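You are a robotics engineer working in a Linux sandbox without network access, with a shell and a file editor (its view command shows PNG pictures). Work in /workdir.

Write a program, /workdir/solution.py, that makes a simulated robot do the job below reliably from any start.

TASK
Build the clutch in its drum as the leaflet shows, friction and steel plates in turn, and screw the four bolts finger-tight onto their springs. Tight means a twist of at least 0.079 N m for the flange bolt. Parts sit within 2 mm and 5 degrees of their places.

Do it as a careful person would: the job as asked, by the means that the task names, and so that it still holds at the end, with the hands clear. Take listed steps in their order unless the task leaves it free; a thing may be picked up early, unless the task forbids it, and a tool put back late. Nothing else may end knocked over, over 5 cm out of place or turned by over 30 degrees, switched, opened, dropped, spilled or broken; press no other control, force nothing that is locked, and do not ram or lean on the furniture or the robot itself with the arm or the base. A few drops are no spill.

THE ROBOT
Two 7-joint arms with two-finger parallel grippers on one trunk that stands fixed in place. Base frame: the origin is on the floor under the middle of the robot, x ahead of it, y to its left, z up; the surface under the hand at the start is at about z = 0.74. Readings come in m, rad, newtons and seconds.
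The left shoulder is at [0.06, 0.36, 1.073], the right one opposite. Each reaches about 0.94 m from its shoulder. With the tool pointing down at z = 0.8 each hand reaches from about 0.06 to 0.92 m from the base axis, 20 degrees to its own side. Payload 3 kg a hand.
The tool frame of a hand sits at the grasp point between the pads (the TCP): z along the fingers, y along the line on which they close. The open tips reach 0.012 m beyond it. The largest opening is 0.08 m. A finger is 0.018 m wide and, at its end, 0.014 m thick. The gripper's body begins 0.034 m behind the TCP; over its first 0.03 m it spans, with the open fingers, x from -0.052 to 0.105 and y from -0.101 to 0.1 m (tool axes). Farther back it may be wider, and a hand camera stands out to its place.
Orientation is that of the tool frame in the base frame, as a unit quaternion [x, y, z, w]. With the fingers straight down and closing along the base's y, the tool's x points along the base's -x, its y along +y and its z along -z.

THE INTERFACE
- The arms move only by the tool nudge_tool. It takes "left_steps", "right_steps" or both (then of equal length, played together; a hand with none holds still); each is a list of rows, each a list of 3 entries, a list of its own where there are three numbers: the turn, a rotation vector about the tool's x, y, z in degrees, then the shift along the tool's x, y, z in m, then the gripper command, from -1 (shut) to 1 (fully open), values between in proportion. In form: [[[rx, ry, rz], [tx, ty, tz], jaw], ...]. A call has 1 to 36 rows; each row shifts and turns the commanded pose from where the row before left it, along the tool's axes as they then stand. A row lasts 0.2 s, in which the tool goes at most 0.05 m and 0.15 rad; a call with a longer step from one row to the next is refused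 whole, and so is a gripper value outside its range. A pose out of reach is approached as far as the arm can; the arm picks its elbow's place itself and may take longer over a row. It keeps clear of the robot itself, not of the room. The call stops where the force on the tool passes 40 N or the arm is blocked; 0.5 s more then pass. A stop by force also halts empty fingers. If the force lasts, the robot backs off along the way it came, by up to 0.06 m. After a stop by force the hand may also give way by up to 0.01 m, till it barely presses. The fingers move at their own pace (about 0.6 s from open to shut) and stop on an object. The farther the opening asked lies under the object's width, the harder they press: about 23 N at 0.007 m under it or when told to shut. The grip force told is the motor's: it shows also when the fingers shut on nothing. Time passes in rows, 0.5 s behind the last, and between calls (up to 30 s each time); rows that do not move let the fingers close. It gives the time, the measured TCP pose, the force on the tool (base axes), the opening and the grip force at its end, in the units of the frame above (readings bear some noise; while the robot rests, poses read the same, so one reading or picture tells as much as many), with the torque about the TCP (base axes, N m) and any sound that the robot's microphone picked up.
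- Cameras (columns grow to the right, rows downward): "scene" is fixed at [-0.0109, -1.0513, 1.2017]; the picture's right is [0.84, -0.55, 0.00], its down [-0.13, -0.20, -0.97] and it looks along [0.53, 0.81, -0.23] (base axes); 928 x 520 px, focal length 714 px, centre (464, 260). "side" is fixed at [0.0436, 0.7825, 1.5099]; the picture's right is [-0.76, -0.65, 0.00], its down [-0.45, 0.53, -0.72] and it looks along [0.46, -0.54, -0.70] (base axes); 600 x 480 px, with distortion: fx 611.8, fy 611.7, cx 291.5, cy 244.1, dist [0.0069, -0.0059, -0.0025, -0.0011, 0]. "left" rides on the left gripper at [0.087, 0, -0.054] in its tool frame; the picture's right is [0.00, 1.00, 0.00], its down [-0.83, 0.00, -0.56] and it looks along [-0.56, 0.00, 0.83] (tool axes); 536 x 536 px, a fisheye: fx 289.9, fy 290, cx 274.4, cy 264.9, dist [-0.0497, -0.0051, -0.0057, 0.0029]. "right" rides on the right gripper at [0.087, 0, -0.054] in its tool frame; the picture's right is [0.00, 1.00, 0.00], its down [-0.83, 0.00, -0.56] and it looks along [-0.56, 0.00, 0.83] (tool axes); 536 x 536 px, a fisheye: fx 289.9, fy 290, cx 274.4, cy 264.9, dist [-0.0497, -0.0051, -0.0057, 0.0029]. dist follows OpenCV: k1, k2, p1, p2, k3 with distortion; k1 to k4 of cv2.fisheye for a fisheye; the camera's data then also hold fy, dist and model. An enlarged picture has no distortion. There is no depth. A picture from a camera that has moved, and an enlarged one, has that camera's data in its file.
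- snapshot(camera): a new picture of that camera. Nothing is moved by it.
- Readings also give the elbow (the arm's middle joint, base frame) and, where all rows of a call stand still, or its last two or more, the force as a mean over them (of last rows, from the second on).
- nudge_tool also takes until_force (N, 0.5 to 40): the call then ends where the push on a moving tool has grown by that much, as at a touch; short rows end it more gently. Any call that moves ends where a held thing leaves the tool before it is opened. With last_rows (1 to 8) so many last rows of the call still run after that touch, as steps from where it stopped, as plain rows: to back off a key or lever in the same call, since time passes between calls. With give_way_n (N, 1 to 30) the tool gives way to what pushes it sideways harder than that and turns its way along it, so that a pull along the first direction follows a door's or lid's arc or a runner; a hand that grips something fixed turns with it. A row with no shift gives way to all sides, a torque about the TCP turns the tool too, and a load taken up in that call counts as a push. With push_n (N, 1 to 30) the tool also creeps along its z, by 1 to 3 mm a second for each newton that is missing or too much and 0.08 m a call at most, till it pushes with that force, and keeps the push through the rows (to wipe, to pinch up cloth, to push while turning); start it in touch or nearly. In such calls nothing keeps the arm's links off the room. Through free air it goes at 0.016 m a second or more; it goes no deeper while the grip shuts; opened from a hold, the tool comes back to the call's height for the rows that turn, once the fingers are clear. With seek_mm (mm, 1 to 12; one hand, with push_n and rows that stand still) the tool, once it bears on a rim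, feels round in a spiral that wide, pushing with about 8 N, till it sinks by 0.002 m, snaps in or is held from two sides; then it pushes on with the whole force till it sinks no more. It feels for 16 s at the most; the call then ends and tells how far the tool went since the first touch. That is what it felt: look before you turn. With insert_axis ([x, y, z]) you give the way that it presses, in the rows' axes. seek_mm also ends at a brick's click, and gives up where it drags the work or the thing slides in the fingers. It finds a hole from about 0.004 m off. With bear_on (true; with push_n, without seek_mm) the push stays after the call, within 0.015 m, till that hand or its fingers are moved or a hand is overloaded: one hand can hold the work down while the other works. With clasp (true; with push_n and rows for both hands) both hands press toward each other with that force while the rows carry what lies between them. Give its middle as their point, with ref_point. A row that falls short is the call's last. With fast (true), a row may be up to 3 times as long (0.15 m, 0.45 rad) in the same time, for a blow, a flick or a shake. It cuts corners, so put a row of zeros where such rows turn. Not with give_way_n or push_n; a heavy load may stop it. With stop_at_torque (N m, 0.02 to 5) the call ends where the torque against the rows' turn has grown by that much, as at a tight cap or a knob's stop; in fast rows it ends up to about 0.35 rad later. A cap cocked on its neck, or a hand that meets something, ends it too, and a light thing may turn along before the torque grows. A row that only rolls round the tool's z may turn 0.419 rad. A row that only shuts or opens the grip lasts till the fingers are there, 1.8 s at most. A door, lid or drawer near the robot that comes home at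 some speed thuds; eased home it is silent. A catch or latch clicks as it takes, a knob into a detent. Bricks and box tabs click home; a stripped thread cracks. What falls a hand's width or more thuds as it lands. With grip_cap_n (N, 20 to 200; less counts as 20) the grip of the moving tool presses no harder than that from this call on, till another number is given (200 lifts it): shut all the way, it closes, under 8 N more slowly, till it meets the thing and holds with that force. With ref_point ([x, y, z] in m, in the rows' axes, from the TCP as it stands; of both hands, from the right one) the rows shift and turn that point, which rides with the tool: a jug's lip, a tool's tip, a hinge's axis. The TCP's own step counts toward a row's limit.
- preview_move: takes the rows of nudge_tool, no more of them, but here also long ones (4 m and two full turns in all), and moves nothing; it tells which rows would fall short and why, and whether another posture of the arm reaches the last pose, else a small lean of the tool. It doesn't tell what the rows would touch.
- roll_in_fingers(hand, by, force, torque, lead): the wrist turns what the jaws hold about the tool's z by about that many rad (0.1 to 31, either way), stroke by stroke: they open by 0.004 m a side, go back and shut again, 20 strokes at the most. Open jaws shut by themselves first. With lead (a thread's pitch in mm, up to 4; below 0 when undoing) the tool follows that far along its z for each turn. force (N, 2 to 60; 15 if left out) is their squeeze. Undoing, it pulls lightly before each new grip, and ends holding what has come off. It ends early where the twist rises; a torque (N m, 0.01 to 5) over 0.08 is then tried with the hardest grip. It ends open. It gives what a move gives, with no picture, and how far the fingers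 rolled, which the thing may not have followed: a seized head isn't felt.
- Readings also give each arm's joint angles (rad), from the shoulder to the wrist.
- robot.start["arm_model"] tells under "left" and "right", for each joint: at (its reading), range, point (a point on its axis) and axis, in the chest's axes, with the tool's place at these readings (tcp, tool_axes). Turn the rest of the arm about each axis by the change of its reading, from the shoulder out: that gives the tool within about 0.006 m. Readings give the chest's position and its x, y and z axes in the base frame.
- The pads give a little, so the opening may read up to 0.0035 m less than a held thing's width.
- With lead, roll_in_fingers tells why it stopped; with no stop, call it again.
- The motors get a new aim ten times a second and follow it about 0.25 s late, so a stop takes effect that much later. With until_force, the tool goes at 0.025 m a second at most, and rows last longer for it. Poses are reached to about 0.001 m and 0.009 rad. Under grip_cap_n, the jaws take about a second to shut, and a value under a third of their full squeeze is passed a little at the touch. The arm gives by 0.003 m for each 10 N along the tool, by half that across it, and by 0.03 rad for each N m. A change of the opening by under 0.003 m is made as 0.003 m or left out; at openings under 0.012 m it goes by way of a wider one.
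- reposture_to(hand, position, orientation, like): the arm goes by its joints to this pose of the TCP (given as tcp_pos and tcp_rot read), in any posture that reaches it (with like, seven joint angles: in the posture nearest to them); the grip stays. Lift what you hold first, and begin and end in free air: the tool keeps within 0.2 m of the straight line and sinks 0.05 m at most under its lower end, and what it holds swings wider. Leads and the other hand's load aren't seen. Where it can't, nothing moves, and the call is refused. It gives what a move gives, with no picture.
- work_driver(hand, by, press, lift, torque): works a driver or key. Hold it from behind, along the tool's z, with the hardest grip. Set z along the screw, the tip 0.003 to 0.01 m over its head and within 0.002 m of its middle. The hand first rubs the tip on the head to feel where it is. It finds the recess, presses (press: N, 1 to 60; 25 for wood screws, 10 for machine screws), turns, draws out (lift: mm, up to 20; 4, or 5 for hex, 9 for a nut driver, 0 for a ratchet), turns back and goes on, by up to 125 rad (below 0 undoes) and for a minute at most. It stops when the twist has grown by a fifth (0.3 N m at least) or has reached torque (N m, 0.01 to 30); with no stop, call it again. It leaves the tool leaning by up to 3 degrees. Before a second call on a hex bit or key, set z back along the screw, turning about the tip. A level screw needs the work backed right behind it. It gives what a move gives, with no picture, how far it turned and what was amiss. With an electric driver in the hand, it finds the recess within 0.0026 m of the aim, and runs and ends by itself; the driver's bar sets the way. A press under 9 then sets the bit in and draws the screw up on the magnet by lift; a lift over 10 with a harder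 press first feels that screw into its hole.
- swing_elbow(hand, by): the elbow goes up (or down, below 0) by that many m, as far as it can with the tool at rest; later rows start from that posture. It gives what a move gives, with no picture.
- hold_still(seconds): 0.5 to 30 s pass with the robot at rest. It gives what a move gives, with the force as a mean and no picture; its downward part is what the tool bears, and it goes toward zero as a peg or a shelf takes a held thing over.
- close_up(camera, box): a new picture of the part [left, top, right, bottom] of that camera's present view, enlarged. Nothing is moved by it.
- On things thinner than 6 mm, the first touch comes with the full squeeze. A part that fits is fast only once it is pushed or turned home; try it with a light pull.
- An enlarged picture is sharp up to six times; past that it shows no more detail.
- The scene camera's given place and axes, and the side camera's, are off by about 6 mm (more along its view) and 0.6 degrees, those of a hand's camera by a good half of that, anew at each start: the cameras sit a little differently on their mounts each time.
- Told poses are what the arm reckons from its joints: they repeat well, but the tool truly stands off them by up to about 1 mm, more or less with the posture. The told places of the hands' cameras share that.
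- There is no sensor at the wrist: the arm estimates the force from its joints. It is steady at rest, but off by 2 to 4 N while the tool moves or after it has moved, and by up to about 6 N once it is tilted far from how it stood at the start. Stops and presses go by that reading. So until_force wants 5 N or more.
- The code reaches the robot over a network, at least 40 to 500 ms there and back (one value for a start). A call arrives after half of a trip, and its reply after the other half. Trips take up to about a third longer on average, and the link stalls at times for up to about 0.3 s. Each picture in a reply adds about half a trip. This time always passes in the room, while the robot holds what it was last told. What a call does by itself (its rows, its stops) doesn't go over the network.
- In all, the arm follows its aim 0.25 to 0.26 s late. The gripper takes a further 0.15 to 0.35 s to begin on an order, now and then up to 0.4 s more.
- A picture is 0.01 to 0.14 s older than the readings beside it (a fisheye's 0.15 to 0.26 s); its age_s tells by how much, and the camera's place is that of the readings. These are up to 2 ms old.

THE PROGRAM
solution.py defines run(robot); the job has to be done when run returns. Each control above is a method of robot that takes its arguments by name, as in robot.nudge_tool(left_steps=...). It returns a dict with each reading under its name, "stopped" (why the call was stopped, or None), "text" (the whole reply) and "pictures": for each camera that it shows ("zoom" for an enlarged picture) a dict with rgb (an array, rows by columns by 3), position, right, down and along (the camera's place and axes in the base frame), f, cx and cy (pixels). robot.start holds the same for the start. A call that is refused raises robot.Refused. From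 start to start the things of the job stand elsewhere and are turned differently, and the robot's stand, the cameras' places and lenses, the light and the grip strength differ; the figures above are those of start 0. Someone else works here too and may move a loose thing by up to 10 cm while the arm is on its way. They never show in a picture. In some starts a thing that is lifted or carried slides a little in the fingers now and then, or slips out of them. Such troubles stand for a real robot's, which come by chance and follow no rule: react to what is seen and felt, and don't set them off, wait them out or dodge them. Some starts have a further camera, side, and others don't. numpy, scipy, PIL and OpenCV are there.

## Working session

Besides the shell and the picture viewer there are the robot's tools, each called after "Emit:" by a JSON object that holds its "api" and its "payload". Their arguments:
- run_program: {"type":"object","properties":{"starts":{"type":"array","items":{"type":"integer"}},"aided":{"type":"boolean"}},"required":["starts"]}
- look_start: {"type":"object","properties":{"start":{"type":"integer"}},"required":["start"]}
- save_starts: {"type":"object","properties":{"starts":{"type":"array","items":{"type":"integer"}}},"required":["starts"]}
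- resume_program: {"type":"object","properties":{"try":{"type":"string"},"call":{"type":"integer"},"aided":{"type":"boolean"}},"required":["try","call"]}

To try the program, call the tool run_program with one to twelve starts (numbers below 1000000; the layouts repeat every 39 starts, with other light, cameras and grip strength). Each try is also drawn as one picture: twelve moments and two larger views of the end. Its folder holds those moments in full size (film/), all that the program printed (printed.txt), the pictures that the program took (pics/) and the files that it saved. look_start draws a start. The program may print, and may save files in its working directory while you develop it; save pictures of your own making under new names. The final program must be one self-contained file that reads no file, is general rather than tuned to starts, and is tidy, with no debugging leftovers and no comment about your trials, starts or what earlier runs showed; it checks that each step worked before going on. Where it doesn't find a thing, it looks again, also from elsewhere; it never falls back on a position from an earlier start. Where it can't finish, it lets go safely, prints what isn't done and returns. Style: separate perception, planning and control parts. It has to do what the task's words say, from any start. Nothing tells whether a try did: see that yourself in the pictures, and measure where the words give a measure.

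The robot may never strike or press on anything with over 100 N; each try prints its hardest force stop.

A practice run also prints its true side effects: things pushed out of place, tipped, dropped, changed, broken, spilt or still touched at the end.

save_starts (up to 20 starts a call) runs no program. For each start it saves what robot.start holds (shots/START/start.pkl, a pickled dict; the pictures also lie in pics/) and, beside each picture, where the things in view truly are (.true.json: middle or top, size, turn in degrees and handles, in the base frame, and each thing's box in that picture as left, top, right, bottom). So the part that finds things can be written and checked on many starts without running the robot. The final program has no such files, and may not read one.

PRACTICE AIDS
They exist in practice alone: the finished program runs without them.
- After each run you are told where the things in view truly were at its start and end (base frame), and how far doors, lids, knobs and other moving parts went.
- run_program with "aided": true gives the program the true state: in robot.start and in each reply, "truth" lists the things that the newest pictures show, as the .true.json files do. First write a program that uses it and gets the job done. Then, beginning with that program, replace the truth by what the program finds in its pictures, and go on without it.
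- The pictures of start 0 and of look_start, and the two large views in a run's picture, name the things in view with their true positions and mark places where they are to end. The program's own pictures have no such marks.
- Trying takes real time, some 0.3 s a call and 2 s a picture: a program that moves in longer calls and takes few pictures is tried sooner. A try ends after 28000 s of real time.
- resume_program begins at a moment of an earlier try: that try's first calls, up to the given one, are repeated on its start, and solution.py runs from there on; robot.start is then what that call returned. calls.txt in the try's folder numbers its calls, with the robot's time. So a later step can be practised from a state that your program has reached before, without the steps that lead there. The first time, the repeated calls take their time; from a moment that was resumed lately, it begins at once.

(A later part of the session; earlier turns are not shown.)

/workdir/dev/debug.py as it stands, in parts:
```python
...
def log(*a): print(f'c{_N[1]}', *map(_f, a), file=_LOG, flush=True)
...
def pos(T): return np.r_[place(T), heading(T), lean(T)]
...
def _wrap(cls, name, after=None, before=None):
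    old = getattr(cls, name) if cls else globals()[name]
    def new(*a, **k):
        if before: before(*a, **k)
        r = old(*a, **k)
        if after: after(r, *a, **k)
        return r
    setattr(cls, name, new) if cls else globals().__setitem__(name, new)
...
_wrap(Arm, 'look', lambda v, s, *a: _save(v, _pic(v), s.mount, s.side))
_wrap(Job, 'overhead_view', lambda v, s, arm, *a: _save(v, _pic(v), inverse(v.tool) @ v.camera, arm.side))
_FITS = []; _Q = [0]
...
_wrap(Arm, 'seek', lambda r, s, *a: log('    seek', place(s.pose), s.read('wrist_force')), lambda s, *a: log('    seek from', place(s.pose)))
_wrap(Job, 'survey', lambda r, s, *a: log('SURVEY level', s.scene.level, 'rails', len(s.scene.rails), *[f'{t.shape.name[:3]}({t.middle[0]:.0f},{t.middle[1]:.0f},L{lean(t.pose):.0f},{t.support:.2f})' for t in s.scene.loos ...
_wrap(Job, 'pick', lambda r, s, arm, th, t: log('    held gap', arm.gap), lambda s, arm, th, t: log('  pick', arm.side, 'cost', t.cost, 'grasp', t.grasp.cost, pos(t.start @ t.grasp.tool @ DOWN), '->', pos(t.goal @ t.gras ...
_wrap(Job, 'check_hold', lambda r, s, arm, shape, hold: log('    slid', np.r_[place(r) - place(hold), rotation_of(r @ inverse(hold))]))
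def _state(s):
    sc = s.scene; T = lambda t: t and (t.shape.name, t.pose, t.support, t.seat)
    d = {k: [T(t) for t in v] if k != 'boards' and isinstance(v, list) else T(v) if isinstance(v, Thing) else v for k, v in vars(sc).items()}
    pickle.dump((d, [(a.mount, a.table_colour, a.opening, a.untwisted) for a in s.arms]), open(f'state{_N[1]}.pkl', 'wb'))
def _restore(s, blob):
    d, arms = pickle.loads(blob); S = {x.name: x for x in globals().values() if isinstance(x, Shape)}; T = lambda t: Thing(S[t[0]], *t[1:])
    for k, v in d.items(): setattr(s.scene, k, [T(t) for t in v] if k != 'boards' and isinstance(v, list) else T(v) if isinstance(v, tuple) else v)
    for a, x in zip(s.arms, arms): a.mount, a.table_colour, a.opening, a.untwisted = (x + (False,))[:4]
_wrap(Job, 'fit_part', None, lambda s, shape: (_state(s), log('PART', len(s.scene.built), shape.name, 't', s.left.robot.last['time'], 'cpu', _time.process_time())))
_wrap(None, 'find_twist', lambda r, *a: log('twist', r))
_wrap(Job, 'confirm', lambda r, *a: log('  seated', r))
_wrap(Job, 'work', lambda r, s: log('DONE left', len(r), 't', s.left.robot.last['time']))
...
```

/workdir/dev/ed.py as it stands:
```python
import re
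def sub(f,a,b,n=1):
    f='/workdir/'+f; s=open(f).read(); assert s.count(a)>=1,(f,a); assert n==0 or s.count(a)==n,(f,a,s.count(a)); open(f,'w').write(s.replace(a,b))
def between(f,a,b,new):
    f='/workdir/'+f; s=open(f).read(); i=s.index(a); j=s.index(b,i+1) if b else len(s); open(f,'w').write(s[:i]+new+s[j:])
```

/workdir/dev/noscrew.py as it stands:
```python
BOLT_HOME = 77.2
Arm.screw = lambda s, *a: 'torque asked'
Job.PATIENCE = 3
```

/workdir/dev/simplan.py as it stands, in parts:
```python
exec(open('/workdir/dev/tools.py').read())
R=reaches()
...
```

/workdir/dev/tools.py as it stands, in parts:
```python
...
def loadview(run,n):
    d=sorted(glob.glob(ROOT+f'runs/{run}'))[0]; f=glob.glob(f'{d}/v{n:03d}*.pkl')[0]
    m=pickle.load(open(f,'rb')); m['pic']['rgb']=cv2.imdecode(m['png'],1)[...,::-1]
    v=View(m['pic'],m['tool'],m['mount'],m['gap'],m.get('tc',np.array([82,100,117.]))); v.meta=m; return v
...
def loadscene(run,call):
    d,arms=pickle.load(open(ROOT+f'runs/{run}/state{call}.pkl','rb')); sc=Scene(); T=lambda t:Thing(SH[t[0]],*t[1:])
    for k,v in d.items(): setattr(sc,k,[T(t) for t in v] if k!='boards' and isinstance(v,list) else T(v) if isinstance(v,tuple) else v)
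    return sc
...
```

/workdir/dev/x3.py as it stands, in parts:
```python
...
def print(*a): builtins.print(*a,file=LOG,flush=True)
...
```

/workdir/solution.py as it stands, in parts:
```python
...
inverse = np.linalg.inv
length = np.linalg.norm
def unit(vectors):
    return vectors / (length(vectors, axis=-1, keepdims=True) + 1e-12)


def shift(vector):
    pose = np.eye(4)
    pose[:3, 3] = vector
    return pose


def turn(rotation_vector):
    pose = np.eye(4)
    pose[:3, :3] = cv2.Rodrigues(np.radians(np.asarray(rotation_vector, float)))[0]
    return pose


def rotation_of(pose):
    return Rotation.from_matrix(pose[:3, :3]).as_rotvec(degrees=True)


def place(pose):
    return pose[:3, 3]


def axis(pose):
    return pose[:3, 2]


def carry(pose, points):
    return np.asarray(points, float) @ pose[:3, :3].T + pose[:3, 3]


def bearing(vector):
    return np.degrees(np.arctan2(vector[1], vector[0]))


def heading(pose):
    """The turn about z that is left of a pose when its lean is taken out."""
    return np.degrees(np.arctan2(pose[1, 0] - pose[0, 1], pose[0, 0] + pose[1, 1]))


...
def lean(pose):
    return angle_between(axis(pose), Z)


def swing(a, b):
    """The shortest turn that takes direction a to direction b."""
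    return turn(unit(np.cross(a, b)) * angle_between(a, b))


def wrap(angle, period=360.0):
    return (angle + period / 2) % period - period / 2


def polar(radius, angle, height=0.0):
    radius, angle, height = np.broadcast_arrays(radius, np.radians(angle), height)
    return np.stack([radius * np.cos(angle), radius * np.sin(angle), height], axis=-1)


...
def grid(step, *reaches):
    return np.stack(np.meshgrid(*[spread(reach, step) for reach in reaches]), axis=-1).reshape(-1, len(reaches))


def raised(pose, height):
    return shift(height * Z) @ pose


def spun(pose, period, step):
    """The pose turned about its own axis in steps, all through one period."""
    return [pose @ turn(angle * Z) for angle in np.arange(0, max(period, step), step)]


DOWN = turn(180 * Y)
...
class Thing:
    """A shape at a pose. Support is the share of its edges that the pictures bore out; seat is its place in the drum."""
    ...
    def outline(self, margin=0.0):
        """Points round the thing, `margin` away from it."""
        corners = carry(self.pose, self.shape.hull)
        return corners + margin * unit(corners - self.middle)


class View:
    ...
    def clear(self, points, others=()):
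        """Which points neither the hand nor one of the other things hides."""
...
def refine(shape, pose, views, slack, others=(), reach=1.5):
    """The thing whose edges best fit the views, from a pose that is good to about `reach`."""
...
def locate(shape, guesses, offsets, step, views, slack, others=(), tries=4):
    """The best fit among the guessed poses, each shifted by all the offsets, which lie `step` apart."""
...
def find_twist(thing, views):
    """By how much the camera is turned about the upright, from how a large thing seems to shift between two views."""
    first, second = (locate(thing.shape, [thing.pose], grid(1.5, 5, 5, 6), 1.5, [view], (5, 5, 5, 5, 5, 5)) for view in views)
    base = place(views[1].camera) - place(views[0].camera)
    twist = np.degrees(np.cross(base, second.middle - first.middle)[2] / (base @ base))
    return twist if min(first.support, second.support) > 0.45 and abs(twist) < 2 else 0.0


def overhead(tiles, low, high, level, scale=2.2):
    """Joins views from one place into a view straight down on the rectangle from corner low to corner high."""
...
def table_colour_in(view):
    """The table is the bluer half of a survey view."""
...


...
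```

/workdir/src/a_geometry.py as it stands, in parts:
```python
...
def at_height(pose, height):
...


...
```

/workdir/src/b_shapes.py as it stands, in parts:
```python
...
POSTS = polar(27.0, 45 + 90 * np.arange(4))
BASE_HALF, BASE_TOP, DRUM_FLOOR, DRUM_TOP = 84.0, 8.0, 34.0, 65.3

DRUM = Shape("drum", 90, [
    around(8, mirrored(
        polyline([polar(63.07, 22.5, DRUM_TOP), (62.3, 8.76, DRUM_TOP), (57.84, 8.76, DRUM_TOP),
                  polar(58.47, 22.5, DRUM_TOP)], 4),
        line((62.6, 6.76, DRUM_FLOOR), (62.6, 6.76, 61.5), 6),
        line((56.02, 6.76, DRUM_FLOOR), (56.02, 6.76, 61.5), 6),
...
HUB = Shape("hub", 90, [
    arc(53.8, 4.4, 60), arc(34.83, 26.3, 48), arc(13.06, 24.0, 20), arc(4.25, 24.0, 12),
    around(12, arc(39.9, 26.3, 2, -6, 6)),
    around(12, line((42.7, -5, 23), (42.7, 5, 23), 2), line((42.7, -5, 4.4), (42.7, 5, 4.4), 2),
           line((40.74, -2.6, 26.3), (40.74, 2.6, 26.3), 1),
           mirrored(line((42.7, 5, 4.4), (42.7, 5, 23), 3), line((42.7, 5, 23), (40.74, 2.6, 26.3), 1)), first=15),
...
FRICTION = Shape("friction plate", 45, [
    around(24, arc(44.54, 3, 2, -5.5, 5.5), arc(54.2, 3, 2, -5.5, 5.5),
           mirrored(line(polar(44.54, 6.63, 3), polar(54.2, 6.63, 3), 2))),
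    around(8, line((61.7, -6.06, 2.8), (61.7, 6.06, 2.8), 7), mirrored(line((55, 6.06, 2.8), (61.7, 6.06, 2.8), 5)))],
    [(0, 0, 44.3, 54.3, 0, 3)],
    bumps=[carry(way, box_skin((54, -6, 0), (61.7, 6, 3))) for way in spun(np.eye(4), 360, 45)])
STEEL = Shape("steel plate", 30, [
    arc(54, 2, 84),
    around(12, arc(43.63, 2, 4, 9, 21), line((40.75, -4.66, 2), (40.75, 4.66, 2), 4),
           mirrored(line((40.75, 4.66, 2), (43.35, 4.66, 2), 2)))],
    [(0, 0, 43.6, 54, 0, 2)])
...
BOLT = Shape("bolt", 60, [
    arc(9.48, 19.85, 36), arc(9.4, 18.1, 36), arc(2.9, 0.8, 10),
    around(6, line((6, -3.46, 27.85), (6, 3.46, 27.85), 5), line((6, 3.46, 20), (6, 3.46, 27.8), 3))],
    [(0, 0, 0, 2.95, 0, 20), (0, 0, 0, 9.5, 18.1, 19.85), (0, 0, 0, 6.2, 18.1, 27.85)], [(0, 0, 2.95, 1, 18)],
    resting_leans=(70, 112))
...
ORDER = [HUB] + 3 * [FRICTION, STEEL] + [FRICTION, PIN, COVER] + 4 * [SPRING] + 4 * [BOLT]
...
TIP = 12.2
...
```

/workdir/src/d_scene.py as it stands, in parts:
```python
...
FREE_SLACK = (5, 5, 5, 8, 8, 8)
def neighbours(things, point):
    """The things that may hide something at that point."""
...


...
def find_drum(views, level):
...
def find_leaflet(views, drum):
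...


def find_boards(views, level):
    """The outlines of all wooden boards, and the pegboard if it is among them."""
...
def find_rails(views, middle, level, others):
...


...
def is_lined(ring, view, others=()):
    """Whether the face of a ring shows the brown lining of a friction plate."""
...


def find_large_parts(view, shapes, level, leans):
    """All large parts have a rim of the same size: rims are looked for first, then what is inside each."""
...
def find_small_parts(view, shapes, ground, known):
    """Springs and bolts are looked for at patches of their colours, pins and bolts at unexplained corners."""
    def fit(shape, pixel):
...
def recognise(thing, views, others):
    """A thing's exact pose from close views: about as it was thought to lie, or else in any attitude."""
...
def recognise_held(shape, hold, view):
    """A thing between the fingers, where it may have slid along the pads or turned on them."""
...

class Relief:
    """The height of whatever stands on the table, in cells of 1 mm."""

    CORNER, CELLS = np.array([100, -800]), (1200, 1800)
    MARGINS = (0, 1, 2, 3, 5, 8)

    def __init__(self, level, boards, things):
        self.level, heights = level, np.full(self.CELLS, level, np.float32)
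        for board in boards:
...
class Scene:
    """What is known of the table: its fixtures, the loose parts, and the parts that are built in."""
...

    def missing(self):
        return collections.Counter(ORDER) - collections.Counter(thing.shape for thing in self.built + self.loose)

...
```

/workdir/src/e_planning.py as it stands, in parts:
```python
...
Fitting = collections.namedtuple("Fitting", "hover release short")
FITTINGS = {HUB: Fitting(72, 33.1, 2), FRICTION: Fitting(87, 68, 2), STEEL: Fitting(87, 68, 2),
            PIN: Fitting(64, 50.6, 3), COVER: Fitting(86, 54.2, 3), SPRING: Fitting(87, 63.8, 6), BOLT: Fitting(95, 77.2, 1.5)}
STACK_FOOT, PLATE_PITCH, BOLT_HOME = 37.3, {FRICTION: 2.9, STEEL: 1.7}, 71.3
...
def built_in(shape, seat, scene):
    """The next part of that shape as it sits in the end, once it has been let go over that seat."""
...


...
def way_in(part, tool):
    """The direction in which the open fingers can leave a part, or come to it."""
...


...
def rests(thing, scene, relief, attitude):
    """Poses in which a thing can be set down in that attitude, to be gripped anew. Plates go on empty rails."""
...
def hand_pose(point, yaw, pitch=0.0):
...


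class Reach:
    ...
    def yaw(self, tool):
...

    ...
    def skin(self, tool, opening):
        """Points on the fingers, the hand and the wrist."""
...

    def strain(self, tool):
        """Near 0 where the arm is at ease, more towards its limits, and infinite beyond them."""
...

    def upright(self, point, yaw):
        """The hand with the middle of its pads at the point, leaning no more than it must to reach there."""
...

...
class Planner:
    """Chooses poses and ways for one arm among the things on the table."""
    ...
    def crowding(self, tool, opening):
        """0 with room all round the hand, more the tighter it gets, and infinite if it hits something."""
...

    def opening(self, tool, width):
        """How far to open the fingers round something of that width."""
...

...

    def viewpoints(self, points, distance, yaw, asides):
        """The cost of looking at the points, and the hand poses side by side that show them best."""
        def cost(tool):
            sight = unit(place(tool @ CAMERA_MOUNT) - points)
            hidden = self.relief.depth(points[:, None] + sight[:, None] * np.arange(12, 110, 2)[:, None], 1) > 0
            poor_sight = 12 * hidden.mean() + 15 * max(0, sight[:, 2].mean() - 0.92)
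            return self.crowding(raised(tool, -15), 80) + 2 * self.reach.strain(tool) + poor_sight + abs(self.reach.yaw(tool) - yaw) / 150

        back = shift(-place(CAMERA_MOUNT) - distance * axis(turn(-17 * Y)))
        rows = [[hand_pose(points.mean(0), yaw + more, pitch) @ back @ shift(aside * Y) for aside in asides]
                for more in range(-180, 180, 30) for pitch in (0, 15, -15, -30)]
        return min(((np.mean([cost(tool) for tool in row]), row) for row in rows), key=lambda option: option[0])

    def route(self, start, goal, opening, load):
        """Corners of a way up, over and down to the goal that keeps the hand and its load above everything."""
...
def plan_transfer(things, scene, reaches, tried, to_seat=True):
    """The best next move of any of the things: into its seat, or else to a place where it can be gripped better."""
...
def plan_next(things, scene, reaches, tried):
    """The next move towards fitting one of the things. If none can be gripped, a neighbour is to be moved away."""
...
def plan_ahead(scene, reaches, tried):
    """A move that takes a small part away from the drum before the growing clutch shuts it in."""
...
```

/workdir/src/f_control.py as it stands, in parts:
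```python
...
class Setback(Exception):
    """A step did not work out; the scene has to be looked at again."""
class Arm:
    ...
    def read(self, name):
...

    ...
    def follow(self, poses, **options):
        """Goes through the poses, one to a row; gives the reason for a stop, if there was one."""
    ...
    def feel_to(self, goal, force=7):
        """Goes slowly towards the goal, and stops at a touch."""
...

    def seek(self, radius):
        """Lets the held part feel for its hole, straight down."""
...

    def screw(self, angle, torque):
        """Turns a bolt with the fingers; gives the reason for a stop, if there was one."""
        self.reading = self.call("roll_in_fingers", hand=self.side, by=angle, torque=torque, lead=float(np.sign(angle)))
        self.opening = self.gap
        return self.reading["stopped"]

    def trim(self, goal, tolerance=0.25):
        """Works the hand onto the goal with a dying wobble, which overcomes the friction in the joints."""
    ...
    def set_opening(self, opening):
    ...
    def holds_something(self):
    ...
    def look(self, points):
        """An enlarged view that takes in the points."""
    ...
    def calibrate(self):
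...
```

View /tmp/a.png

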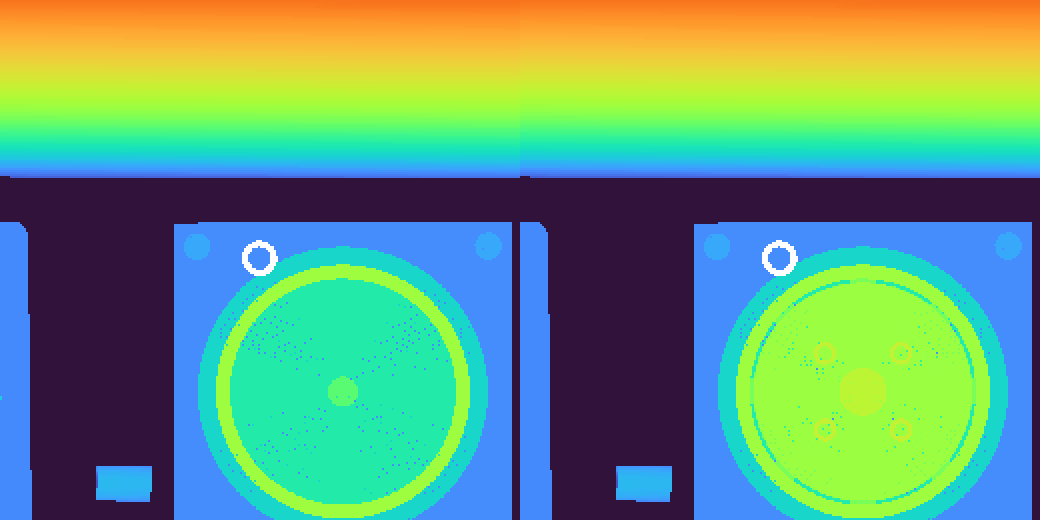

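```bash
cd /workdir; grep -h "fell short\|REFUSED" runs/01[3-8]*/log.txt | cut -c1-160 | head; cp src/g_job.py dev/g_job_018.py.bak
cat > src/g_job.py <<'EOF'


class Hands:
    """Both arms, and their ways among the things on the table."""

    def __init__(self, robot, scene):
        self.left, self.right = self.arms = Arm(robot, "left"), Arm(robot, "right")
        self.reaches, self.scene = [arm.reach for arm in self.arms], scene

    def planner(self, arm, but=None):
        return Planner(arm.reach, self.scene.relief(but))

    def travel(self, arm, goal, load=None):
        bulk = carry(load.hold, load.shape.skin[::20]) if load else np.zeros((0, 3))
        arm.move(*self.planner(arm).route(arm.pose, goal, max(arm.opening, arm.gap), bulk), pace=0.7 if load else 1.0)

    def park(self, arm):
        berth = hand_pose((620, 560 * arm.reach.outward, self.scene.level + 310), 0)
        if length(place(berth) - place(arm.pose)) > 20:
            self.travel(arm, berth)

    def make_room_for(self, arm):
        self.park(self.right if arm is self.left else self.left)


# ======================================================================================
# The job: looking about
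# ======================================================================================

class Lookout:
    """Takes the cameras where they see well, and keeps the scene up to date."""

    def __init__(self, hands):
        self.hands, self.scene = hands, hands.scene

    def overhead_view(self, arm, middle, aside):
        """A view straight down on a strip of the table."""
        level, tiles = self.scene.level, []
        eye = np.array([600, middle + aside, level + 390])
        if arm.table_colour is None:
            arm.move(hand_pose(eye, 0) @ shift(-place(arm.mount)))
            arm.calibrate()
        arm.opening = 80
        for rows, pitch in (((865,), 0), ((635, 405), 24)):
            self.hands.travel(arm, hand_pose(eye, 0, pitch) @ shift(-place(arm.mount)))
            tiles += [arm.look(grid(1, 1, 1, 0) * (120, 132, 0) + (x, middle + y, level)) for x in rows for y in (-127, 127)]
        view = overhead(tiles, np.array([290, middle - 255]), np.array([980, middle + 255]), level, 1.7)
        arm.table_colour = view.table_colour = table_colour_in(view)
        return view

    def close_views(self, thing, margin, arm=None, yaw=0.0, pair=False):
        """Views of a thing by that arm, or by the other if it sees far better. A small thing is seen from two places."""
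        framed = thing.outline(margin)
        distance = 130 + 1.1 * length(framed - thing.middle, axis=1).max()
        points = carry(thing.pose, thing.shape.skin[::len(thing.shape.skin) // 60])
        relief, asides = self.scene.relief(thing), (-48, 48) if pair or thing.shape.small else (0,)
        options = [(*Planner(one.reach, relief).viewpoints(points, distance, yaw, asides), one) for one in self.hands.arms]
        cost, poses, arm = min(options, key=lambda option: option[0] + 3 * (option[2] is not (arm or self.hands.left)))
        if np.isinf(cost):
            raise Setback(f"no hand can look at the {thing.shape.name}")
        self.hands.make_room_for(arm)
        views = []
        for pose in sorted(poses, key=lambda pose: length(place(pose) - place(arm.pose))):
            self.hands.travel(arm, pose)
            if arm.opening < 80:
                arm.set_opening(80)
            views.append(arm.look(framed))
        return views

    def untwist(self, arm, thing):
        if not arm.untwisted:
            arm.mount = turn(-find_twist(thing, self.close_views(thing, 10, arm, pair=True)) * Z) @ arm.mount
            arm.untwisted = True

    def inspect(self, thing, arm=None, yaw=0.0):
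        """Corrects a loose thing's pose from close views, and tells whether it is there."""
        views = self.close_views(thing, 16, arm, yaw)
        found = recognise(thing, views, neighbours(self.scene.things(thing), thing.middle))
        if found.support > 0.45:
            thing.pose, thing.support = found.pose, found.support
        return found.support > 0.45

    def look_into_drum(self, part, attempt):
        """The part that is in that place or hangs above it, if there is one. Each attempt looks from another side."""
        views = self.close_views(part, 16, yaw=wrap(70 * attempt, 200), pair=True)
        return find_in_drum(part, views, [self.scene.drum] + self.scene.built)

    def survey(self, attempt, known=()):
        """Finds anew what lies on the table, and looks again from elsewhere while something is missing."""
        self.scene.loose = list(known)
        for aside in np.roll((0, 90, -90), attempt):
            self.search(aside)
            if not self.scene.missing():
                break
        if not self.scene.drum:
            raise Setback("the drum is not in view")

    def search(self, aside):
        scene, (left, right) = self.scene, self.hands.arms
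        views = [self.overhead_view(left, 520, aside), self.overhead_view(right, -220, aside)]
        self.hands.park(right)
        views.append(self.overhead_view(left, 150, aside))
        if not scene.drum:
            drum = find_drum(views, scene.level)
            if not drum or drum.support < 0.45:
                return
            scene.drum, scene.leaflet = drum, find_leaflet(views, drum)
        self.untwist(left, scene.drum)
        round_drum = self.close_views(scene.drum, 10, yaw=aside, pair=True)
        if not scene.built:
            scene.drum = locate(DRUM, [scene.drum.pose], grid(1, 4, 4, 6), 1, round_drum, (5, 5, 5, 0.001, 0.001, 2))
            scene.level = scene.drum.pose[2, 3] - 0.4
        if not scene.boards:
            scene.boards, scene.pegboards = find_boards(views, scene.level)
        for height, leans in ((0, ()), (0, (12, 24, 36, 48)), (DRUM_TOP - 15, (12, 24))):
            large = [shape for shape in scene.missing() if not shape.small]
            self.take_stock([thing for view in views if large for thing in find_large_parts(view, large, scene.level + height, leans)])
        plates = [thing for thing in scene.loose if thing.shape in PLATE_PITCH]
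        rails = [find_rails([min(views, key=lambda view: abs(view.camera[1, 3] - thing.pose[1, 3]))], place(thing.pose),
                            scene.level, neighbours(plates, thing.middle))
                 for thing in plates if all(length(thing.middle - place(known.pose)) > 60 for known in scene.rails)]
        scene.rails += [thing for thing in rails if thing.support > 0.4]
        if plates:
            self.untwist(right, min(plates, key=lambda thing: length(thing.middle - right.reach.shoulder)))
        small, ground = [shape for shape in scene.missing() if shape.small], scene.relief()
        self.take_stock([thing for view in views + round_drum for thing in find_small_parts(view, small, ground, scene.things())])

    def take_stock(self, sightings):
        """Enters the best sightings as loose parts, as many as are missing; doubtful ones get a close look first."""
        def room(thing):
            """How far the nearest other part of its size is, in radii of the thing."""
            return min((length((thing.middle - other.middle)[:2]) for other in self.scene.loose + self.scene.built
                        if other is not thing and other.shape.small == thing.shape.small), default=np.inf) / thing.shape.radius

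        def is_new(thing):
            return room(thing) > (1.2 if thing.shape.small else 0.4)

        def doubtful(thing):
            return thing.support < (0.62 if thing.shape.small else 0.5) or lean(thing.pose) > 10 or room(thing) < 2 + thing.shape.small

        for thing in sorted(sightings, key=lambda thing: doubtful(thing) - thing.support):
            if is_new(thing) and thing.shape in self.scene.missing():
                self.scene.loose.append(thing)
                if doubtful(thing) and not (self.inspect(thing) and is_new(thing)):
                    self.scene.loose.remove(thing)


# ======================================================================================
# The job: handling the parts
# ======================================================================================

class Load:
    """A part in a hand: its pose in the tool frame, and where it was taken from."""

    def __init__(self, arm, shape, hold, origin):
        self.arm, self.shape, self.hold, self.origin = arm, shape, hold, origin

    @property
    def thing(self):
        return Thing(self.shape, self.arm.pose @ self.hold)

    def tool_for(self, pose):
        return pose @ inverse(self.hold)

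    def check(self):
        """Corrects the pose in the hand by what the camera sees."""
        view = self.arm.look(self.thing.outline(9))
        held = recognise_held(self.shape, self.hold, view)
        if held.support < 0.4:
            raise Setback(f"the {self.shape.name} is not in the hand as it should be")
        seen = inverse(view.tool) @ held.pose
        self.hold = seen @ turn(-heading(inverse(self.hold) @ seen) * Z) if self.shape.small else seen


class Fitter:
    """Grips parts, carries them, and puts them in."""

    FINGER_TIGHT = 0.16

    def __init__(self, hands):
        self.hands, self.scene, self.load = hands, hands.scene, None

    def pick(self, arm, move):
        """Grips and lifts a thing, after a last look at it."""
        thing, grasp, tool = move.thing, move.grasp, move.start @ move.grasp.tool
        self.hands.make_room_for(arm)
        arm.opening = self.hands.planner(arm, thing).opening(tool, grasp.width)
        back = shift(25 * way_in(move.start, tool))
        self.hands.travel(arm, back @ tool)
        offset = find_offset(thing, arm.look(thing.outline(10)), neighbours(self.scene.things(thing), thing.middle))
        if offset is None:
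            raise Setback(f"the {thing.shape.name} has moved")
        start, tool = offset @ move.start, offset @ tool
        arm.trim(back @ tool, 0.4)
        arm.feel_to(tool)
        if length(place(arm.pose) - place(tool)) > 2.5:
            raise Setback(f"the fingers met something on their way to the {thing.shape.name}")
        if not arm.holds_something() or grasp.firm and not -3.5 < arm.gap - grasp.width < 2.2:
            raise Setback(f"the fingers did not close on the {thing.shape.name}")
        hold = inverse(arm.pose) @ start
        self.load = Load(arm, thing.shape, shift(-carry(hold, place(grasp.tool))[1] * Y) @ hold, start)
        self.scene.loose.remove(thing)
        arm.move(raised(arm.pose, 30), pace=0.3)

    def set_down(self, goal, firm):
        """Lowers the load till it touches, and lets go of it. A firmly held one is set straight first."""
        load, arm = self.load, self.load.arm
        self.hands.travel(arm, load.tool_for(raised(goal, 25)), load)
        if firm:
            load.check()
            arm.move(load.tool_for(raised(goal, 10)), pace=0.5)
            arm.trim(load.tool_for(raised(goal, 10)))
        arm.feel_to(load.tool_for(raised(goal, -0.5 if firm else -3)), 6)
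        self.scene.loose.append(load.thing)
        self.let_go(arm, self.scene.loose[-1])

    def let_go(self, arm, thing):
        self.load = None
        arm.set_opening(self.hands.planner(arm, thing).opening(raised(arm.pose, 2), arm.gap + 1))
        arm.move(shift(25 * way_in(thing.pose, arm.pose)) @ arm.pose, pace=0.3)

    def insert(self, seat):
        """Lines the load up over its seat and lowers it as far as the fingers can take it."""
        load, arm, fitting = self.load, self.load.arm, FITTINGS[self.load.shape]
        self.hands.travel(arm, load.tool_for(self.scene.drum.pose @ at_height(seat, fitting.hover + 4)), load)
        for _ in range(3):
            load.check()
            clutch = find_clutch(self.scene, arm.look(self.scene.drum.outline()), load.thing)
            hover, end = (load.tool_for(clutch @ at_height(seat, height)) for height in (fitting.hover, fitting.release))
            arm.move(hover, pace=0.5)
            arm.trim(hover)
            arm.feel_to(raised(end, 0 if load.shape in PLATE_PITCH else -1))
            if arm.pose[2, 3] > end[2, 3] + fitting.short and load.shape not in PLATE_PITCH:
                arm.seek(3)
            if arm.pose[2, 3] < end[2, 3] + fitting.short:
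                if load.shape is STEEL:
                    arm.trim(end)
                return load.thing
            arm.move(at_height(arm.pose, hover[2, 3]), pace=0.3)
        raise Setback(f"the {load.shape.name} does not go into its place")

    def ease_down(self, plate):
        """Strokes a plate that hangs on the hub or the drum down and off its hold."""
        arm, drum = self.hands.left, self.scene.drum.pose
        high = -unit(axis(plate.pose) * (1, 1, 0))
        tool = min((hand_pose(carry(drum, (HUB_TOP + 0.7 + TIP) * Z), bearing(high) + way) for way in (-90, 90)),
                   key=lambda pose: arm.reach.strain(pose) + abs(arm.reach.yaw(pose)) / 120)
        self.hands.make_room_for(arm)
        self.hands.travel(arm, shift(30 * Z - 2 * high) @ tool)
        arm.set_opening(74)
        for offset in (5 * Z - 2 * high, 2 * high):
            arm.feel_to(shift(offset) @ tool, 6)
        twist = wrap(heading(drum) - heading(plate.pose), plate.shape.period)
        arm.follow([arm.pose @ shift(polar(1.5, 45 * k)) @ turn((3 * np.sin(k / 2) - twist * min(1, k / 8)) * Z) for k in range(25)])
        arm.move(raised(arm.pose, 30), pace=0.3)

    def tighten(self, arm, bolt):
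        """Screws down a bolt that stands in its post, taking it anew from straight above if need be."""
        head = carry(bolt.pose, 24.6 * Z)
        turner = min(self.hands.arms, key=lambda one: length(head - one.reach.shoulder))
        tool = turner.reach.upright(head, turner.reach.yaw(turner.pose))
        miss = inverse(tool) @ arm.pose
        if length(place(miss)) > 1.5 or lean(miss) > 3.5:
            if self.load:
                self.let_go(arm, bolt)
            self.hands.make_room_for(turner)
            turner.opening = 26
            self.hands.travel(turner, raised(tool, 25))
            turner.trim(raised(tool, 25))
            turner.feel_to(tool)
        self.load = None
        stops = filter(None, (turner.screw(31, self.FINGER_TIGHT) for _ in range(7)))
        firm = any("torque asked" in stop or earlier for earlier, stop in enumerate(stops))
        self.let_go(turner, bolt)
        if not firm:
            raise Setback("the bolt did not get tight")

    def free_hands(self):
        """Sets down what is still held, and takes the hands up into free air."""
        load = self.load
        if load and load.arm.holds_something():
            load.arm.move(raised(load.arm.pose, 30), pace=0.3)
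            self.set_down(self.hands.planner(load.arm).refuge(Thing(load.shape, load.origin), load.hold, self.scene), firm=False)
        self.load = None
        for arm in self.hands.arms:
            arm.set_opening(max(arm.opening, arm.gap + 6))
            if arm.pose[2, 3] < self.scene.level + 150:
                arm.move(raised(arm.pose, 50), pace=0.3)


# ======================================================================================
# The job as a whole
# ======================================================================================

class Job:
    PATIENCE = 6

    def __init__(self, robot):
        self.scene = Scene()
        self.hands = Hands(robot, self.scene)
        self.lookout, self.fitter = Lookout(self.hands), Fitter(self.hands)
        self.setbacks, self.tried_grips, self.pending = 0, [], None

    def make(self, move):
        """Carries a move out, planned anew after a close look at its thing; tells whether it ended in the drum."""
        thing, arm = move.thing, getattr(self.hands, move.side)
        if not self.lookout.inspect(thing, arm, arm.reach.yaw(move.start @ move.grasp.tool)):
            raise Setback(f"the {thing.shape.name} is no longer where it was")
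        move = plan_transfer([thing], self.scene, self.hands.reaches, self.tried_grips, thing.shape is self.scene.next_shape())
        if not move:
            return False
        arm = getattr(self.hands, move.side)
        self.tried_grips.append(move.start @ move.grasp.tool)
        self.fitter.pick(arm, move)
        if not move.to_seat:
            self.fitter.set_down(move.goal, move.grasp.firm)
            return False
        self.pending = built_in(thing.shape, inverse(self.scene.drum.pose) @ move.goal, self.scene)
        finish = self.fitter.tighten if thing.shape is BOLT else self.fitter.let_go
        finish(arm, self.fitter.insert(self.pending.seat))
        return True

    def settle(self, tight):
        """Enters the pending part as built in once it is seen in its place. Gives what hangs there instead, if anything."""
        part, found = self.pending, None
        for attempt in range(4):
            found = self.lookout.look_into_drum(part, self.setbacks + attempt)
            if not found:
                break
            if part.shape is BOLT and not tight and found.pose[2, 3] < self.scene.level + FITTINGS[BOLT].release + 2:
                self.fitter.tighten(self.hands.left, found)
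                tight = True
            elif length(found.middle - part.middle) < 2.2 and lean(found.pose) < (6 if part.shape.small else 2):
                self.scene.built.append(part)
                self.pending = None
                return None
            elif part.shape in PLATE_PITCH:
                self.fitter.ease_down(found)
            else:
                return found
        return None

    def fit_part(self, shape):
        """Brings one part of that shape into the clutch."""
        scene = self.scene
        for _ in range(10):
            things = [thing for thing in scene.loose if thing.shape is shape]
            if not things or self.pending and shape in scene.missing():
                raise Setback(f"a {shape.name} is nowhere to be seen")
            move = shape is HUB and plan_ahead(scene, self.hands.reaches, self.tried_grips)
            move = move or plan_next(things, scene, self.hands.reaches, self.tried_grips)
            if not move:
                break
            if self.make(move):
                self.settle(tight=True)
                if self.pending:
                    raise Setback(f"the {shape.name} does not sit in its place")
                return
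        raise Setback(f"the {shape.name} cannot be brought to the drum")

    def next_step(self):
        stray = None
        if self.setbacks:
            self.fitter.free_hands()
        if self.pending:
            stray = self.settle(tight=False)
            if not self.pending:
                return
        if self.setbacks or all(thing.shape is not self.scene.next_shape() for thing in self.scene.loose):
            self.lookout.survey(self.setbacks, [stray] if stray else [])
        self.fit_part(self.scene.next_shape())

    def work(self):
        """Builds as much of the clutch as it can; gives the parts that are left."""
        while self.scene.next_shape() and self.setbacks < self.PATIENCE:
            try:
                self.next_step()
                self.setbacks, self.tried_grips = 0, []
            except Setback as setback:
                print(f"Setback: {setback}.")
                self.setbacks += 1
        for step in [self.fitter.free_hands] + [functools.partial(self.hands.park, arm) for arm in self.hands.arms]:
            with contextlib.suppress(Setback):
                step()
        return ORDER[len(self.scene.built):]


def run(robot):
    left_over = Job(robot).work()
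    if left_over:
        print("Not fitted: " + ", ".join(shape.name for shape in left_over) + ".")
    else:
        print("The clutch is built and its four bolts are tight.")
EOF
cat > /tmp/e.py <<'EOF'
import sys; sys.path.insert(0,'/workdir/dev')
from ed import *
s='src/d_scene.py'
sub(s,'''class Relief:''','''def find_offset(thing, view, others):
    """How far across the line of sight a thing lies from where it was thought to; None if it has gone."""
    if view.clear(carry(thing.pose, thing.shape.skin[::10]), others).mean() < 0.7:
        return np.eye(4)
    sight = unit(thing.middle - place(view.camera))
    seen = locate(thing.shape, [thing.pose], carry(swing(Z, sight), grid(1, 3, 3, 0)), 1, [view], (2, 2, 2, 0.3, 0.3, 2), others, tries=2)
    return shift(np.cross(sight, np.cross(seen.middle - thing.middle, sight))) if seen.support > 0.45 else None


def find_clutch(scene, view, held):
    """The frame in which the seats lie, as seen over a held part. The hub has some play in the drum, which is kept track of."""
    drum = locate(DRUM, [scene.drum.pose], grid(1, 2, 2, 1), 1, [view], (1, 1, 1, 0.001, 0.001, 0.5), scene.built + [held], tries=1)
    if drum.support < 0.4 or length(drum.middle - scene.drum.middle) > 3:
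        drum = scene.drum
    if held.shape in (HUB, FRICTION):
        return drum.pose
    hub, *others = scene.built
    if held.shape is not BOLT:
        seen = refine(HUB, drum.pose @ hub.seat, [view], (0.5, 0.5, 0.001, 0.001, 0.001, 1), others + [drum, held], reach=1)
        hub.seat = inverse(drum.pose) @ seen.pose if seen.support > 0.5 else hub.seat
    return drum.pose @ shift(place(hub.seat) * (1, 1, 0)) @ turn(wrap(heading(hub.seat), HUB.period) * Z)


def find_in_drum(part, views, others):
    """A part in its place, or hanging above it, level or with one side down; None if it is not there."""
    shape = part.shape
    fits = [locate(shape, spun(part.pose, shape.period * shape.small, 12), grid(1, 2, 2, 16) + 14 * Z, 1, views, FREE_SLACK, others)]
    if shape in PLATE_PITCH and fits[0].support < 0.7:
        cocked = [part.pose @ way @ turn(slant * Y) @ inverse(way) @ shift(0.94 * slant * Z)
                  for slant in (3, 6, 9, 12, 15) for way in spun(np.eye(4), 360, 15)]
        fits += [locate(shape, cocked, grid(1.5, 2, 2, 3), 1.5, views, FREE_SLACK, others),
                 locate(shape, spun(part.pose, shape.period, 3), grid(1.5, 5, 5, 14) + 17 * Z, 1.5, views, FREE_SLACK, others)]
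    found = max(fits, key=lambda fit: fit.support)
    mistaken = shape in PLATE_PITCH and is_lined(found.pose, views[0], others) != (shape is FRICTION)
    return None if found.support < 0.4 or mistaken else found


class Relief:''')
sub(s,'''    def missing(self):''','''    def next_shape(self):
        return next(iter(ORDER[len(self.built):]), None)

    def missing(self):''')
sub('src/b_shapes.py',"BASE_HALF, BASE_TOP, DRUM_FLOOR, DRUM_TOP = 84.0, 8.0, 34.0, 65.3","BASE_HALF, BASE_TOP, DRUM_FLOOR, HUB_TOP, DRUM_TOP = 84.0, 8.0, 34.0, 59.4, 65.3")
p='src/e_planning.py'
sub(p,"FRICTION: Fitting(87, 68, 2), STEEL: Fitting(87, 68, 2)","FRICTION: Fitting(87, 69, 2), STEEL: Fitting(87, 69.5, 2)")
sub(p,"    def viewpoints(",'''    def refuge(self, thing, hold, scene):
        """Where to put a held thing that cannot go on: a plate goes back, anything else into the open."""
        ends = [] if thing.shape in PLATE_PITCH else rests(thing, scene, self.relief, thing.pose)
        return min(ends, key=lambda end: self.reach.strain(end @ inverse(hold)) + self.crowding(raised(end, 5) @ inverse(hold), 40),
                   default=thing.pose)

    def viewpoints(''')
sub('src/f_control.py','''        self.opening = self.gap
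        return self.reading["stopped"]''','''        self.opening = self.gap
        if "nothing" in (self.reading["stopped"] or ""):
            raise Setback("the fingers lost the bolt")
        return self.reading["stopped"]''')
d='dev/debug.py'
sub(d,"_wrap(Job, 'overhead_view'","_wrap(Lookout, 'overhead_view'")
sub(d,"_wrap(Job, 'survey'","_wrap(Lookout, 'survey'")
between(d,"_wrap(Job, 'pick'","def _state",'''_wrap(Fitter, 'pick', lambda r, s, arm, t: log('    held gap', arm.gap), lambda s, arm, t: log('  pick', t.thing.shape.name[:3], arm.side, 'cost', t.cost, 'grasp', t.grasp.cost, 'w', t.grasp.width, 'firm' * t.grasp.firm, 'seat' * int(t.to_seat), pos(t.start @ t.grasp.tool @ DOWN), '->', pos(t.goal @ t.grasp.tool @ DOWN)))
_H = [None]
_wrap(Load, 'check', lambda r, s: log('    slid', np.r_[place(s.hold) - place(_H[0]), rotation_of(s.hold @ inverse(_H[0]))]), lambda s: _H.__setitem__(0, s.hold))
_wrap(None, 'find_clutch', lambda r, sc, *a: sc.built and log('    play', ' '.join(f'{x:.2f}' for x in pos(sc.built[0].seat)[[0, 1, 3]])))
_wrap(Fitter, 'ease_down', None, lambda s, t: log('  EASE', pos(t.pose), 'high', bearing(-axis(t.pose))))
_wrap(Fitter, 'let_go', None, lambda s, arm, t: log('    let go', pos(t.pose), 'tool', pos(arm.pose @ DOWN)[3:]))
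''')
sub(d,"for a in s.arms","for a in s.hands.arms"); sub(d,"zip(s.arms","zip(s.hands.arms"); sub(d,"s.left.robot","s.hands.left.robot",0)
sub(d,"_wrap(Job, 'confirm', lambda r, *a: log('  seated', r))","_wrap(Job, 'settle', lambda r, s, **k: log('  seated', not s.pending))")
EOF
python /tmp/e.py; ./build.sh dev/debug.py dev/noscrew.py; python -m pyflakes solution.py 2>&1 | head
```

```text
1841 solution.py
python3.13: No module named pyflakes
```

```bash
cd /workdir; python - <<'EOF'
import sys; sys.path.insert(0,'/workdir/dev')
from ed import *
sub('src/d_scene.py',"[part.pose @ way @ turn(slant * Y) @ inverse(way) @ shift(0.94 * slant * Z)","[raised(part.pose, 54 * np.radians(slant)) @ way @ turn(slant * Y) @ inverse(way)")
EOF
cat > /tmp/t.py <<'EOF'
exec(open('/workdir/dev/tools.py').read())
import re
for run in ['018_start%d'%n for n in (9,10,11,15,20,31,3,4)]:
    L=open(f'/workdir/runs/{run}/log.txt').read().split('\n'); F=fits(run); sc=None; done=set(); out=[]
    for i,l in enumerate(L):
        w=l.split()
        if len(w)>2 and w[1]=='PART':
            n=int(w[2]); 
            if n in done and n==2: break
            done.add(n); old=sc; sc=loadscene(run,int(w[0][1:])); shape=ORDER[n]; first=True
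            if old and old.built: sc.built[0].seat=old.built[0].seat
        if sc and len(w)>3 and w[1]=='fit' and w[3]=='drum' and 'slid' in L[i-1] and shape not in (HUB,FRICTION,BOLT):
            k=int(w[2]); v=loadview(run,F[k][2][0]); held=Thing(shape,F[k-1][1]); drum=Thing(DRUM,F[k][1]); hub=sc.built[0]
            seen=refine(HUB,drum.pose@hub.seat,[v],(0.5,0.5,0.001,0.001,0.001,1),sc.built[1:]+[drum,held],reach=1)
            s=inverse(drum.pose)@seen.pose; out.append(f'{shape.name[:3]}[{s[0,3]:.2f} {s[1,3]:.2f} {wrap(heading(s),90):.1f} s{seen.support:.2f}]')
        if sc and len(w)>3 and w[1]=='fit' and w[3]=='steel' and 'seated False' in L[i+1] and first:
            first=False; k=int(w[2]); vs=[loadview(run,j) for j in F[k][2]]; t0=time.time()
            f=find_in_drum(built_in(STEEL,np.eye(4),sc),vs,[sc.drum]+sc.built); out.append(f'COCKED {pos(inverse(sc.drum.pose)@f.pose)} high {bearing(-axis(f.pose)):.0f} s{f.support:.2f} {time.time()-t0:.1f}s')
    print(run,*out)
EOF
python /tmp/t.py
```

```text
018_start9 ste[0.35 0.21 0.3 s0.67] COCKED [ 0.17  0.48 51.43 -0.13 10.78] high -10 s0.82 1.2s
018_start10 ste[-0.28 0.35 0.2 s0.66] COCKED [-0.4   0.38 51.19 -0.06 11.1 ] high 50 s0.83 1.1s
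018_start11 ste[-0.01 0.08 0.1 s0.67] COCKED [ 0.4   0.19 51.33 -0.12 12.28] high 150 s0.77 1.2s
018_start15 ste[0.29 -0.36 0.1 s0.62] COCKED [ 0.63 -0.34 51.57 -0.   12.68] high -58 s0.80 1.1s
018_start20 ste[-0.40 0.25 -0.2 s0.68] COCKED [ 0.14 -0.38 51.74 -0.17 12.47] high -142 s0.78 1.3s
018_start31 ste[-0.11 -0.12 -0.3 s0.64] ste[0.02 0.08 0.1 s0.57] ste[-0.08 0.00 0.0 s0.62] lif[-0.06 0.04 -0.0 s0.66] pre[-0.25 -0.13 0.4 s0.33] spr[-0.05 0.00 0.4 s0.50] spr[-0.15 -0.27 0.4 s0.52] spr[-0.05 -0.25 -0.3 s0.57] spr[0.06 -0.28 0.0 s0.56]
018_start3 ste[0.30 -0.28 -0.1 s0.60] ste[0.29 -0.26 -0.1 s0.60] ste[0.29 -0.27 -0.1 s0.60] lif[0.34 -0.27 -0.1 s0.62] pre[0.17 0.00 0.2 s0.35] spr[-0.01 -0.11 0.4 s0.48] spr[0.09 -0.03 0.1 s0.61] spr[0.24 0.09 0.6 s0.53] spr[0.18 0.00 0.2 s0.49]
018_start4 ste[0.37 0.14 0.1 s0.64] ste[0.37 0.12 0.1 s0.66] ste[0.33 0.14 0.1 s0.60]
```

```bash
cd /workdir; cat dev/e7.py; echo; cat dev/e6.py; for r in 010_start0 011_start0 012_start0 014_start0 015_start3; do echo "== $r"; (cat runs/$r/log.txt 2>/dev/null || cat runs/$r/printed.txt) | grep -v " fit " | cut -c1-150 | head -14; done
```

```text
def run(robot):
    robot=Spy(robot); L,R=Arm(robot,'left'),Arm(robot,'right')
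    def station(a,y,cal):
        eye=np.array([700,y,1180.])
        for x in(457,793):
            slope=np.degrees(np.arctan2(eye[0]-x,440))
            T=hand_pose(eye,180,(42-slope)*.8)@shift(-place(a.mount))
            a.move(T); log(a.side,pos(a.pose@DOWN),axis(a.pose),a.read('joint angles'))
            if cal:
                log('cal',a.calibrate(),six(a.mount@inverse(CAMERA_MOUNT))); cal=False
                a.move(hand_pose(eye,180,(42-slope)*.8)@shift(-place(a.mount)))
            for dy in(-125,125): v=a.look(grid(1,1,1,0)*(175,132,0)+(x,y+dy,740)); log(v.n,v.focal,v.centre,v.scale(np.array([x,y+dy,740])))
    station(L,520,1); station(R,-220,1); R.move(hand_pose((620,-560,1050),0)); station(L,150,0)
    p=np.array([625,78,755.])
    for yaw,sl in((180,10),(180,38),(-90,38),(0,38),(60,38)):
        L.move(viewing_pose(p,230,yaw,sl)); L.look(p+grid(1,1,1,1)*(70,80,18))
    for y in (0,150,300):
        L.move(hand_pose((620,y,1000),0,-40)); L.look(np.array([[870,-110,740],[870,380,740],[980,-110,1060],[980,380,1060]]))

def run(robot):
    robot=Spy(robot); R=Arm(robot,'right')
    c=robot.start['pictures']['scene']; eye=np.array(c['position'])*1000
    p=np.array([450,-520,1100.]); b=bearing(p-eye)
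    for k,yaw in enumerate((b-90,b,b+90)):
        R.move(hand_pose(p,yaw)); R.set_opening(30)
        q=p+(0,0,110)-eye; u=np.array([q@c['right'],q@c['down']])/(q@c['along'])*c['f']+(c['cx'],c['cy'])
        z=robot.close_up(camera='scene',box=[int(u[0]-150),int(max(0,u[1]-150)),int(u[0]+150),int(max(0,u[1]-150))+300])['pictures']['zoom']
        pickle.dump(dict(pic=z,tool=R.pose,gap=R.gap,j=R.read('joint angles')),open(f'h{k}.pkl','wb'))
== 010_start0
== 011_start0
[c3] ['stopped', 'text', 'time', 'left_tcp_pos', 'left_tcp_rot', 'left_wrist_force', 'left_torque', 'left_finger_gap', 'left_grasp_force', 'left_joint
[c7] None
[c7] miss [ 0.44 -0.41 -0.77 -0.24 -0.36 -0.15]
[c8] shut [347.7  -22.4  752.8   59.84   0.11] F [-0.1 -0.6  4.4] gap 12.8 23.4 t 391.9
[c9]   ! nudge_tool {} {'stopped': 'stopped in row 4 (left hand): the held thing left the tool; the commanded pose is now the measured one', 'time': 3
[c9] LOST the left arm was stopped: stopped in row 4 (left hand): the held thing left the tool; the commanded pose is now the measured one
[c14] None
[c14] miss [-0.4   0.3  -0.71  0.01 -0.22  0.21]
[c15] shut [357.3  -27.1  752.8   59.33   0.16] F [ 1.3 -0.5  4.2] gap 12.8 23.2 t 405.7
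[c17] inhand [-0.07 -0.38 -0.02 -0.03 -0.02  0.13]
[c19] inhand [ 0.01  0.06 -0.01 -0.    0.01 -0.01]
[c25] None
[c25] miss [ 0.33  0.02 -0.94  0.05  0.23 -0.08]
[c26] shut [340.1  -15.5  752.9   59.84   0.26] F [ 0.6 -0.3  4.2] gap 12.8 23.0 t 424.2
== 012_start0
[c9] None
[c9] miss [-1.13 -0.26 -1.71  0.19  0.09 -0.1 ]
[c10] shut [ 843.7  -262.7   774.4    32.32   17.53] F [1.6 2.2 5.3] gap 22.7 23.0 t 590.3
[c12] inhand [-1.52 -1.13 -0.01 -0.07 -0.13 -0.69]
[c14]   ! nudge_tool {'until_force': 6} {'stopped': "stopped in row 4 (right hand): the force on the tool changed by as much as was asked; the command
[c14] stopped in row 4 (right hand): the force on the tool changed by as much as was asked; the commanded pose now lies on the row's line, as far alon
[c14] miss [-1.2  -0.14 -1.47  0.08 -0.09  0.31]
[c24]   ! nudge_tool {'until_force': 7} {'stopped': "stopped in row 5 (left hand): the force on the tool changed by as much as was asked; the commande
[c24] stopped in row 5 (left hand): the force on the tool changed by as much as was asked; the commanded pose now lies on the row's line, as far along
[c24] miss [-0.57  0.19 -3.51 -0.31 -0.33  0.21]
[c25] shut [381.6  -40.2  769.4   -1.03   0.41] F [-0.6 -0.8  3.3] gap 22.7 23.1 t 633.0
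[c27] inhand [-0.5  -0.17 -0.22 -0.14  0.01  0.16]
[c29] inhand [-0.03  0.02 -0.    0.03  0.08  0.05]
[c30] drum again [ 0.91 -0.08  0.41 -0.   -0.1  -0.  ]
== 014_start0
== 015_start3
[c2] left [ 625.1   519.8  1111.1  -179.77   10.33] [ 0.18 -0.   -0.98] [ 0.18  0.   -0.47  2.01  0.07  0.96 -3.46]
[c8] cal 0.82 [ 1.63  0.85  1.28 -0.1  -0.02  0.34]
[c10] 4 715.0 [ 49.  226.6] 1.43
[c11] 5 715.5 [485.1 226.7] 1.43
[c12] left [ 671.2   521.7  1081.5  -179.63   42.96] [ 0.68  0.   -0.73] [ 1.42 -0.47 -1.71  2.23 -0.84  0.19 -2.85]
[c13] 6 584.1 [ 83.8 290.8] 1.3
[c14] 7 585.3 [447.8 290.9] 1.3
[c16] right [ 623.9  -219.6  1111.7   179.65   10.44] [ 0.18  0.   -0.98] [ 0.33 -0.02 -0.08  2.04 -0.05  0.95 -2.85]
[c22] cal 0.8 [-0.22 -0.83  1.85 -0.16  0.47  0.45]
[c24] 12 720.9 [ 53.2 218.6] 1.44
[c25] 13 711.9 [488.3 220.2] 1.42
[c26] right [ 672.9  -220.3  1082.2  -179.75   42.96] [ 0.68  0.   -0.73] [ 0.28  0.04 -0.12  2.25 -0.77  0.15 -2.26]
[c27] 14 586.6 [ 81.1 284. ] 1.31
[c28] 15 590.0 [447. 284.] 1.31
```

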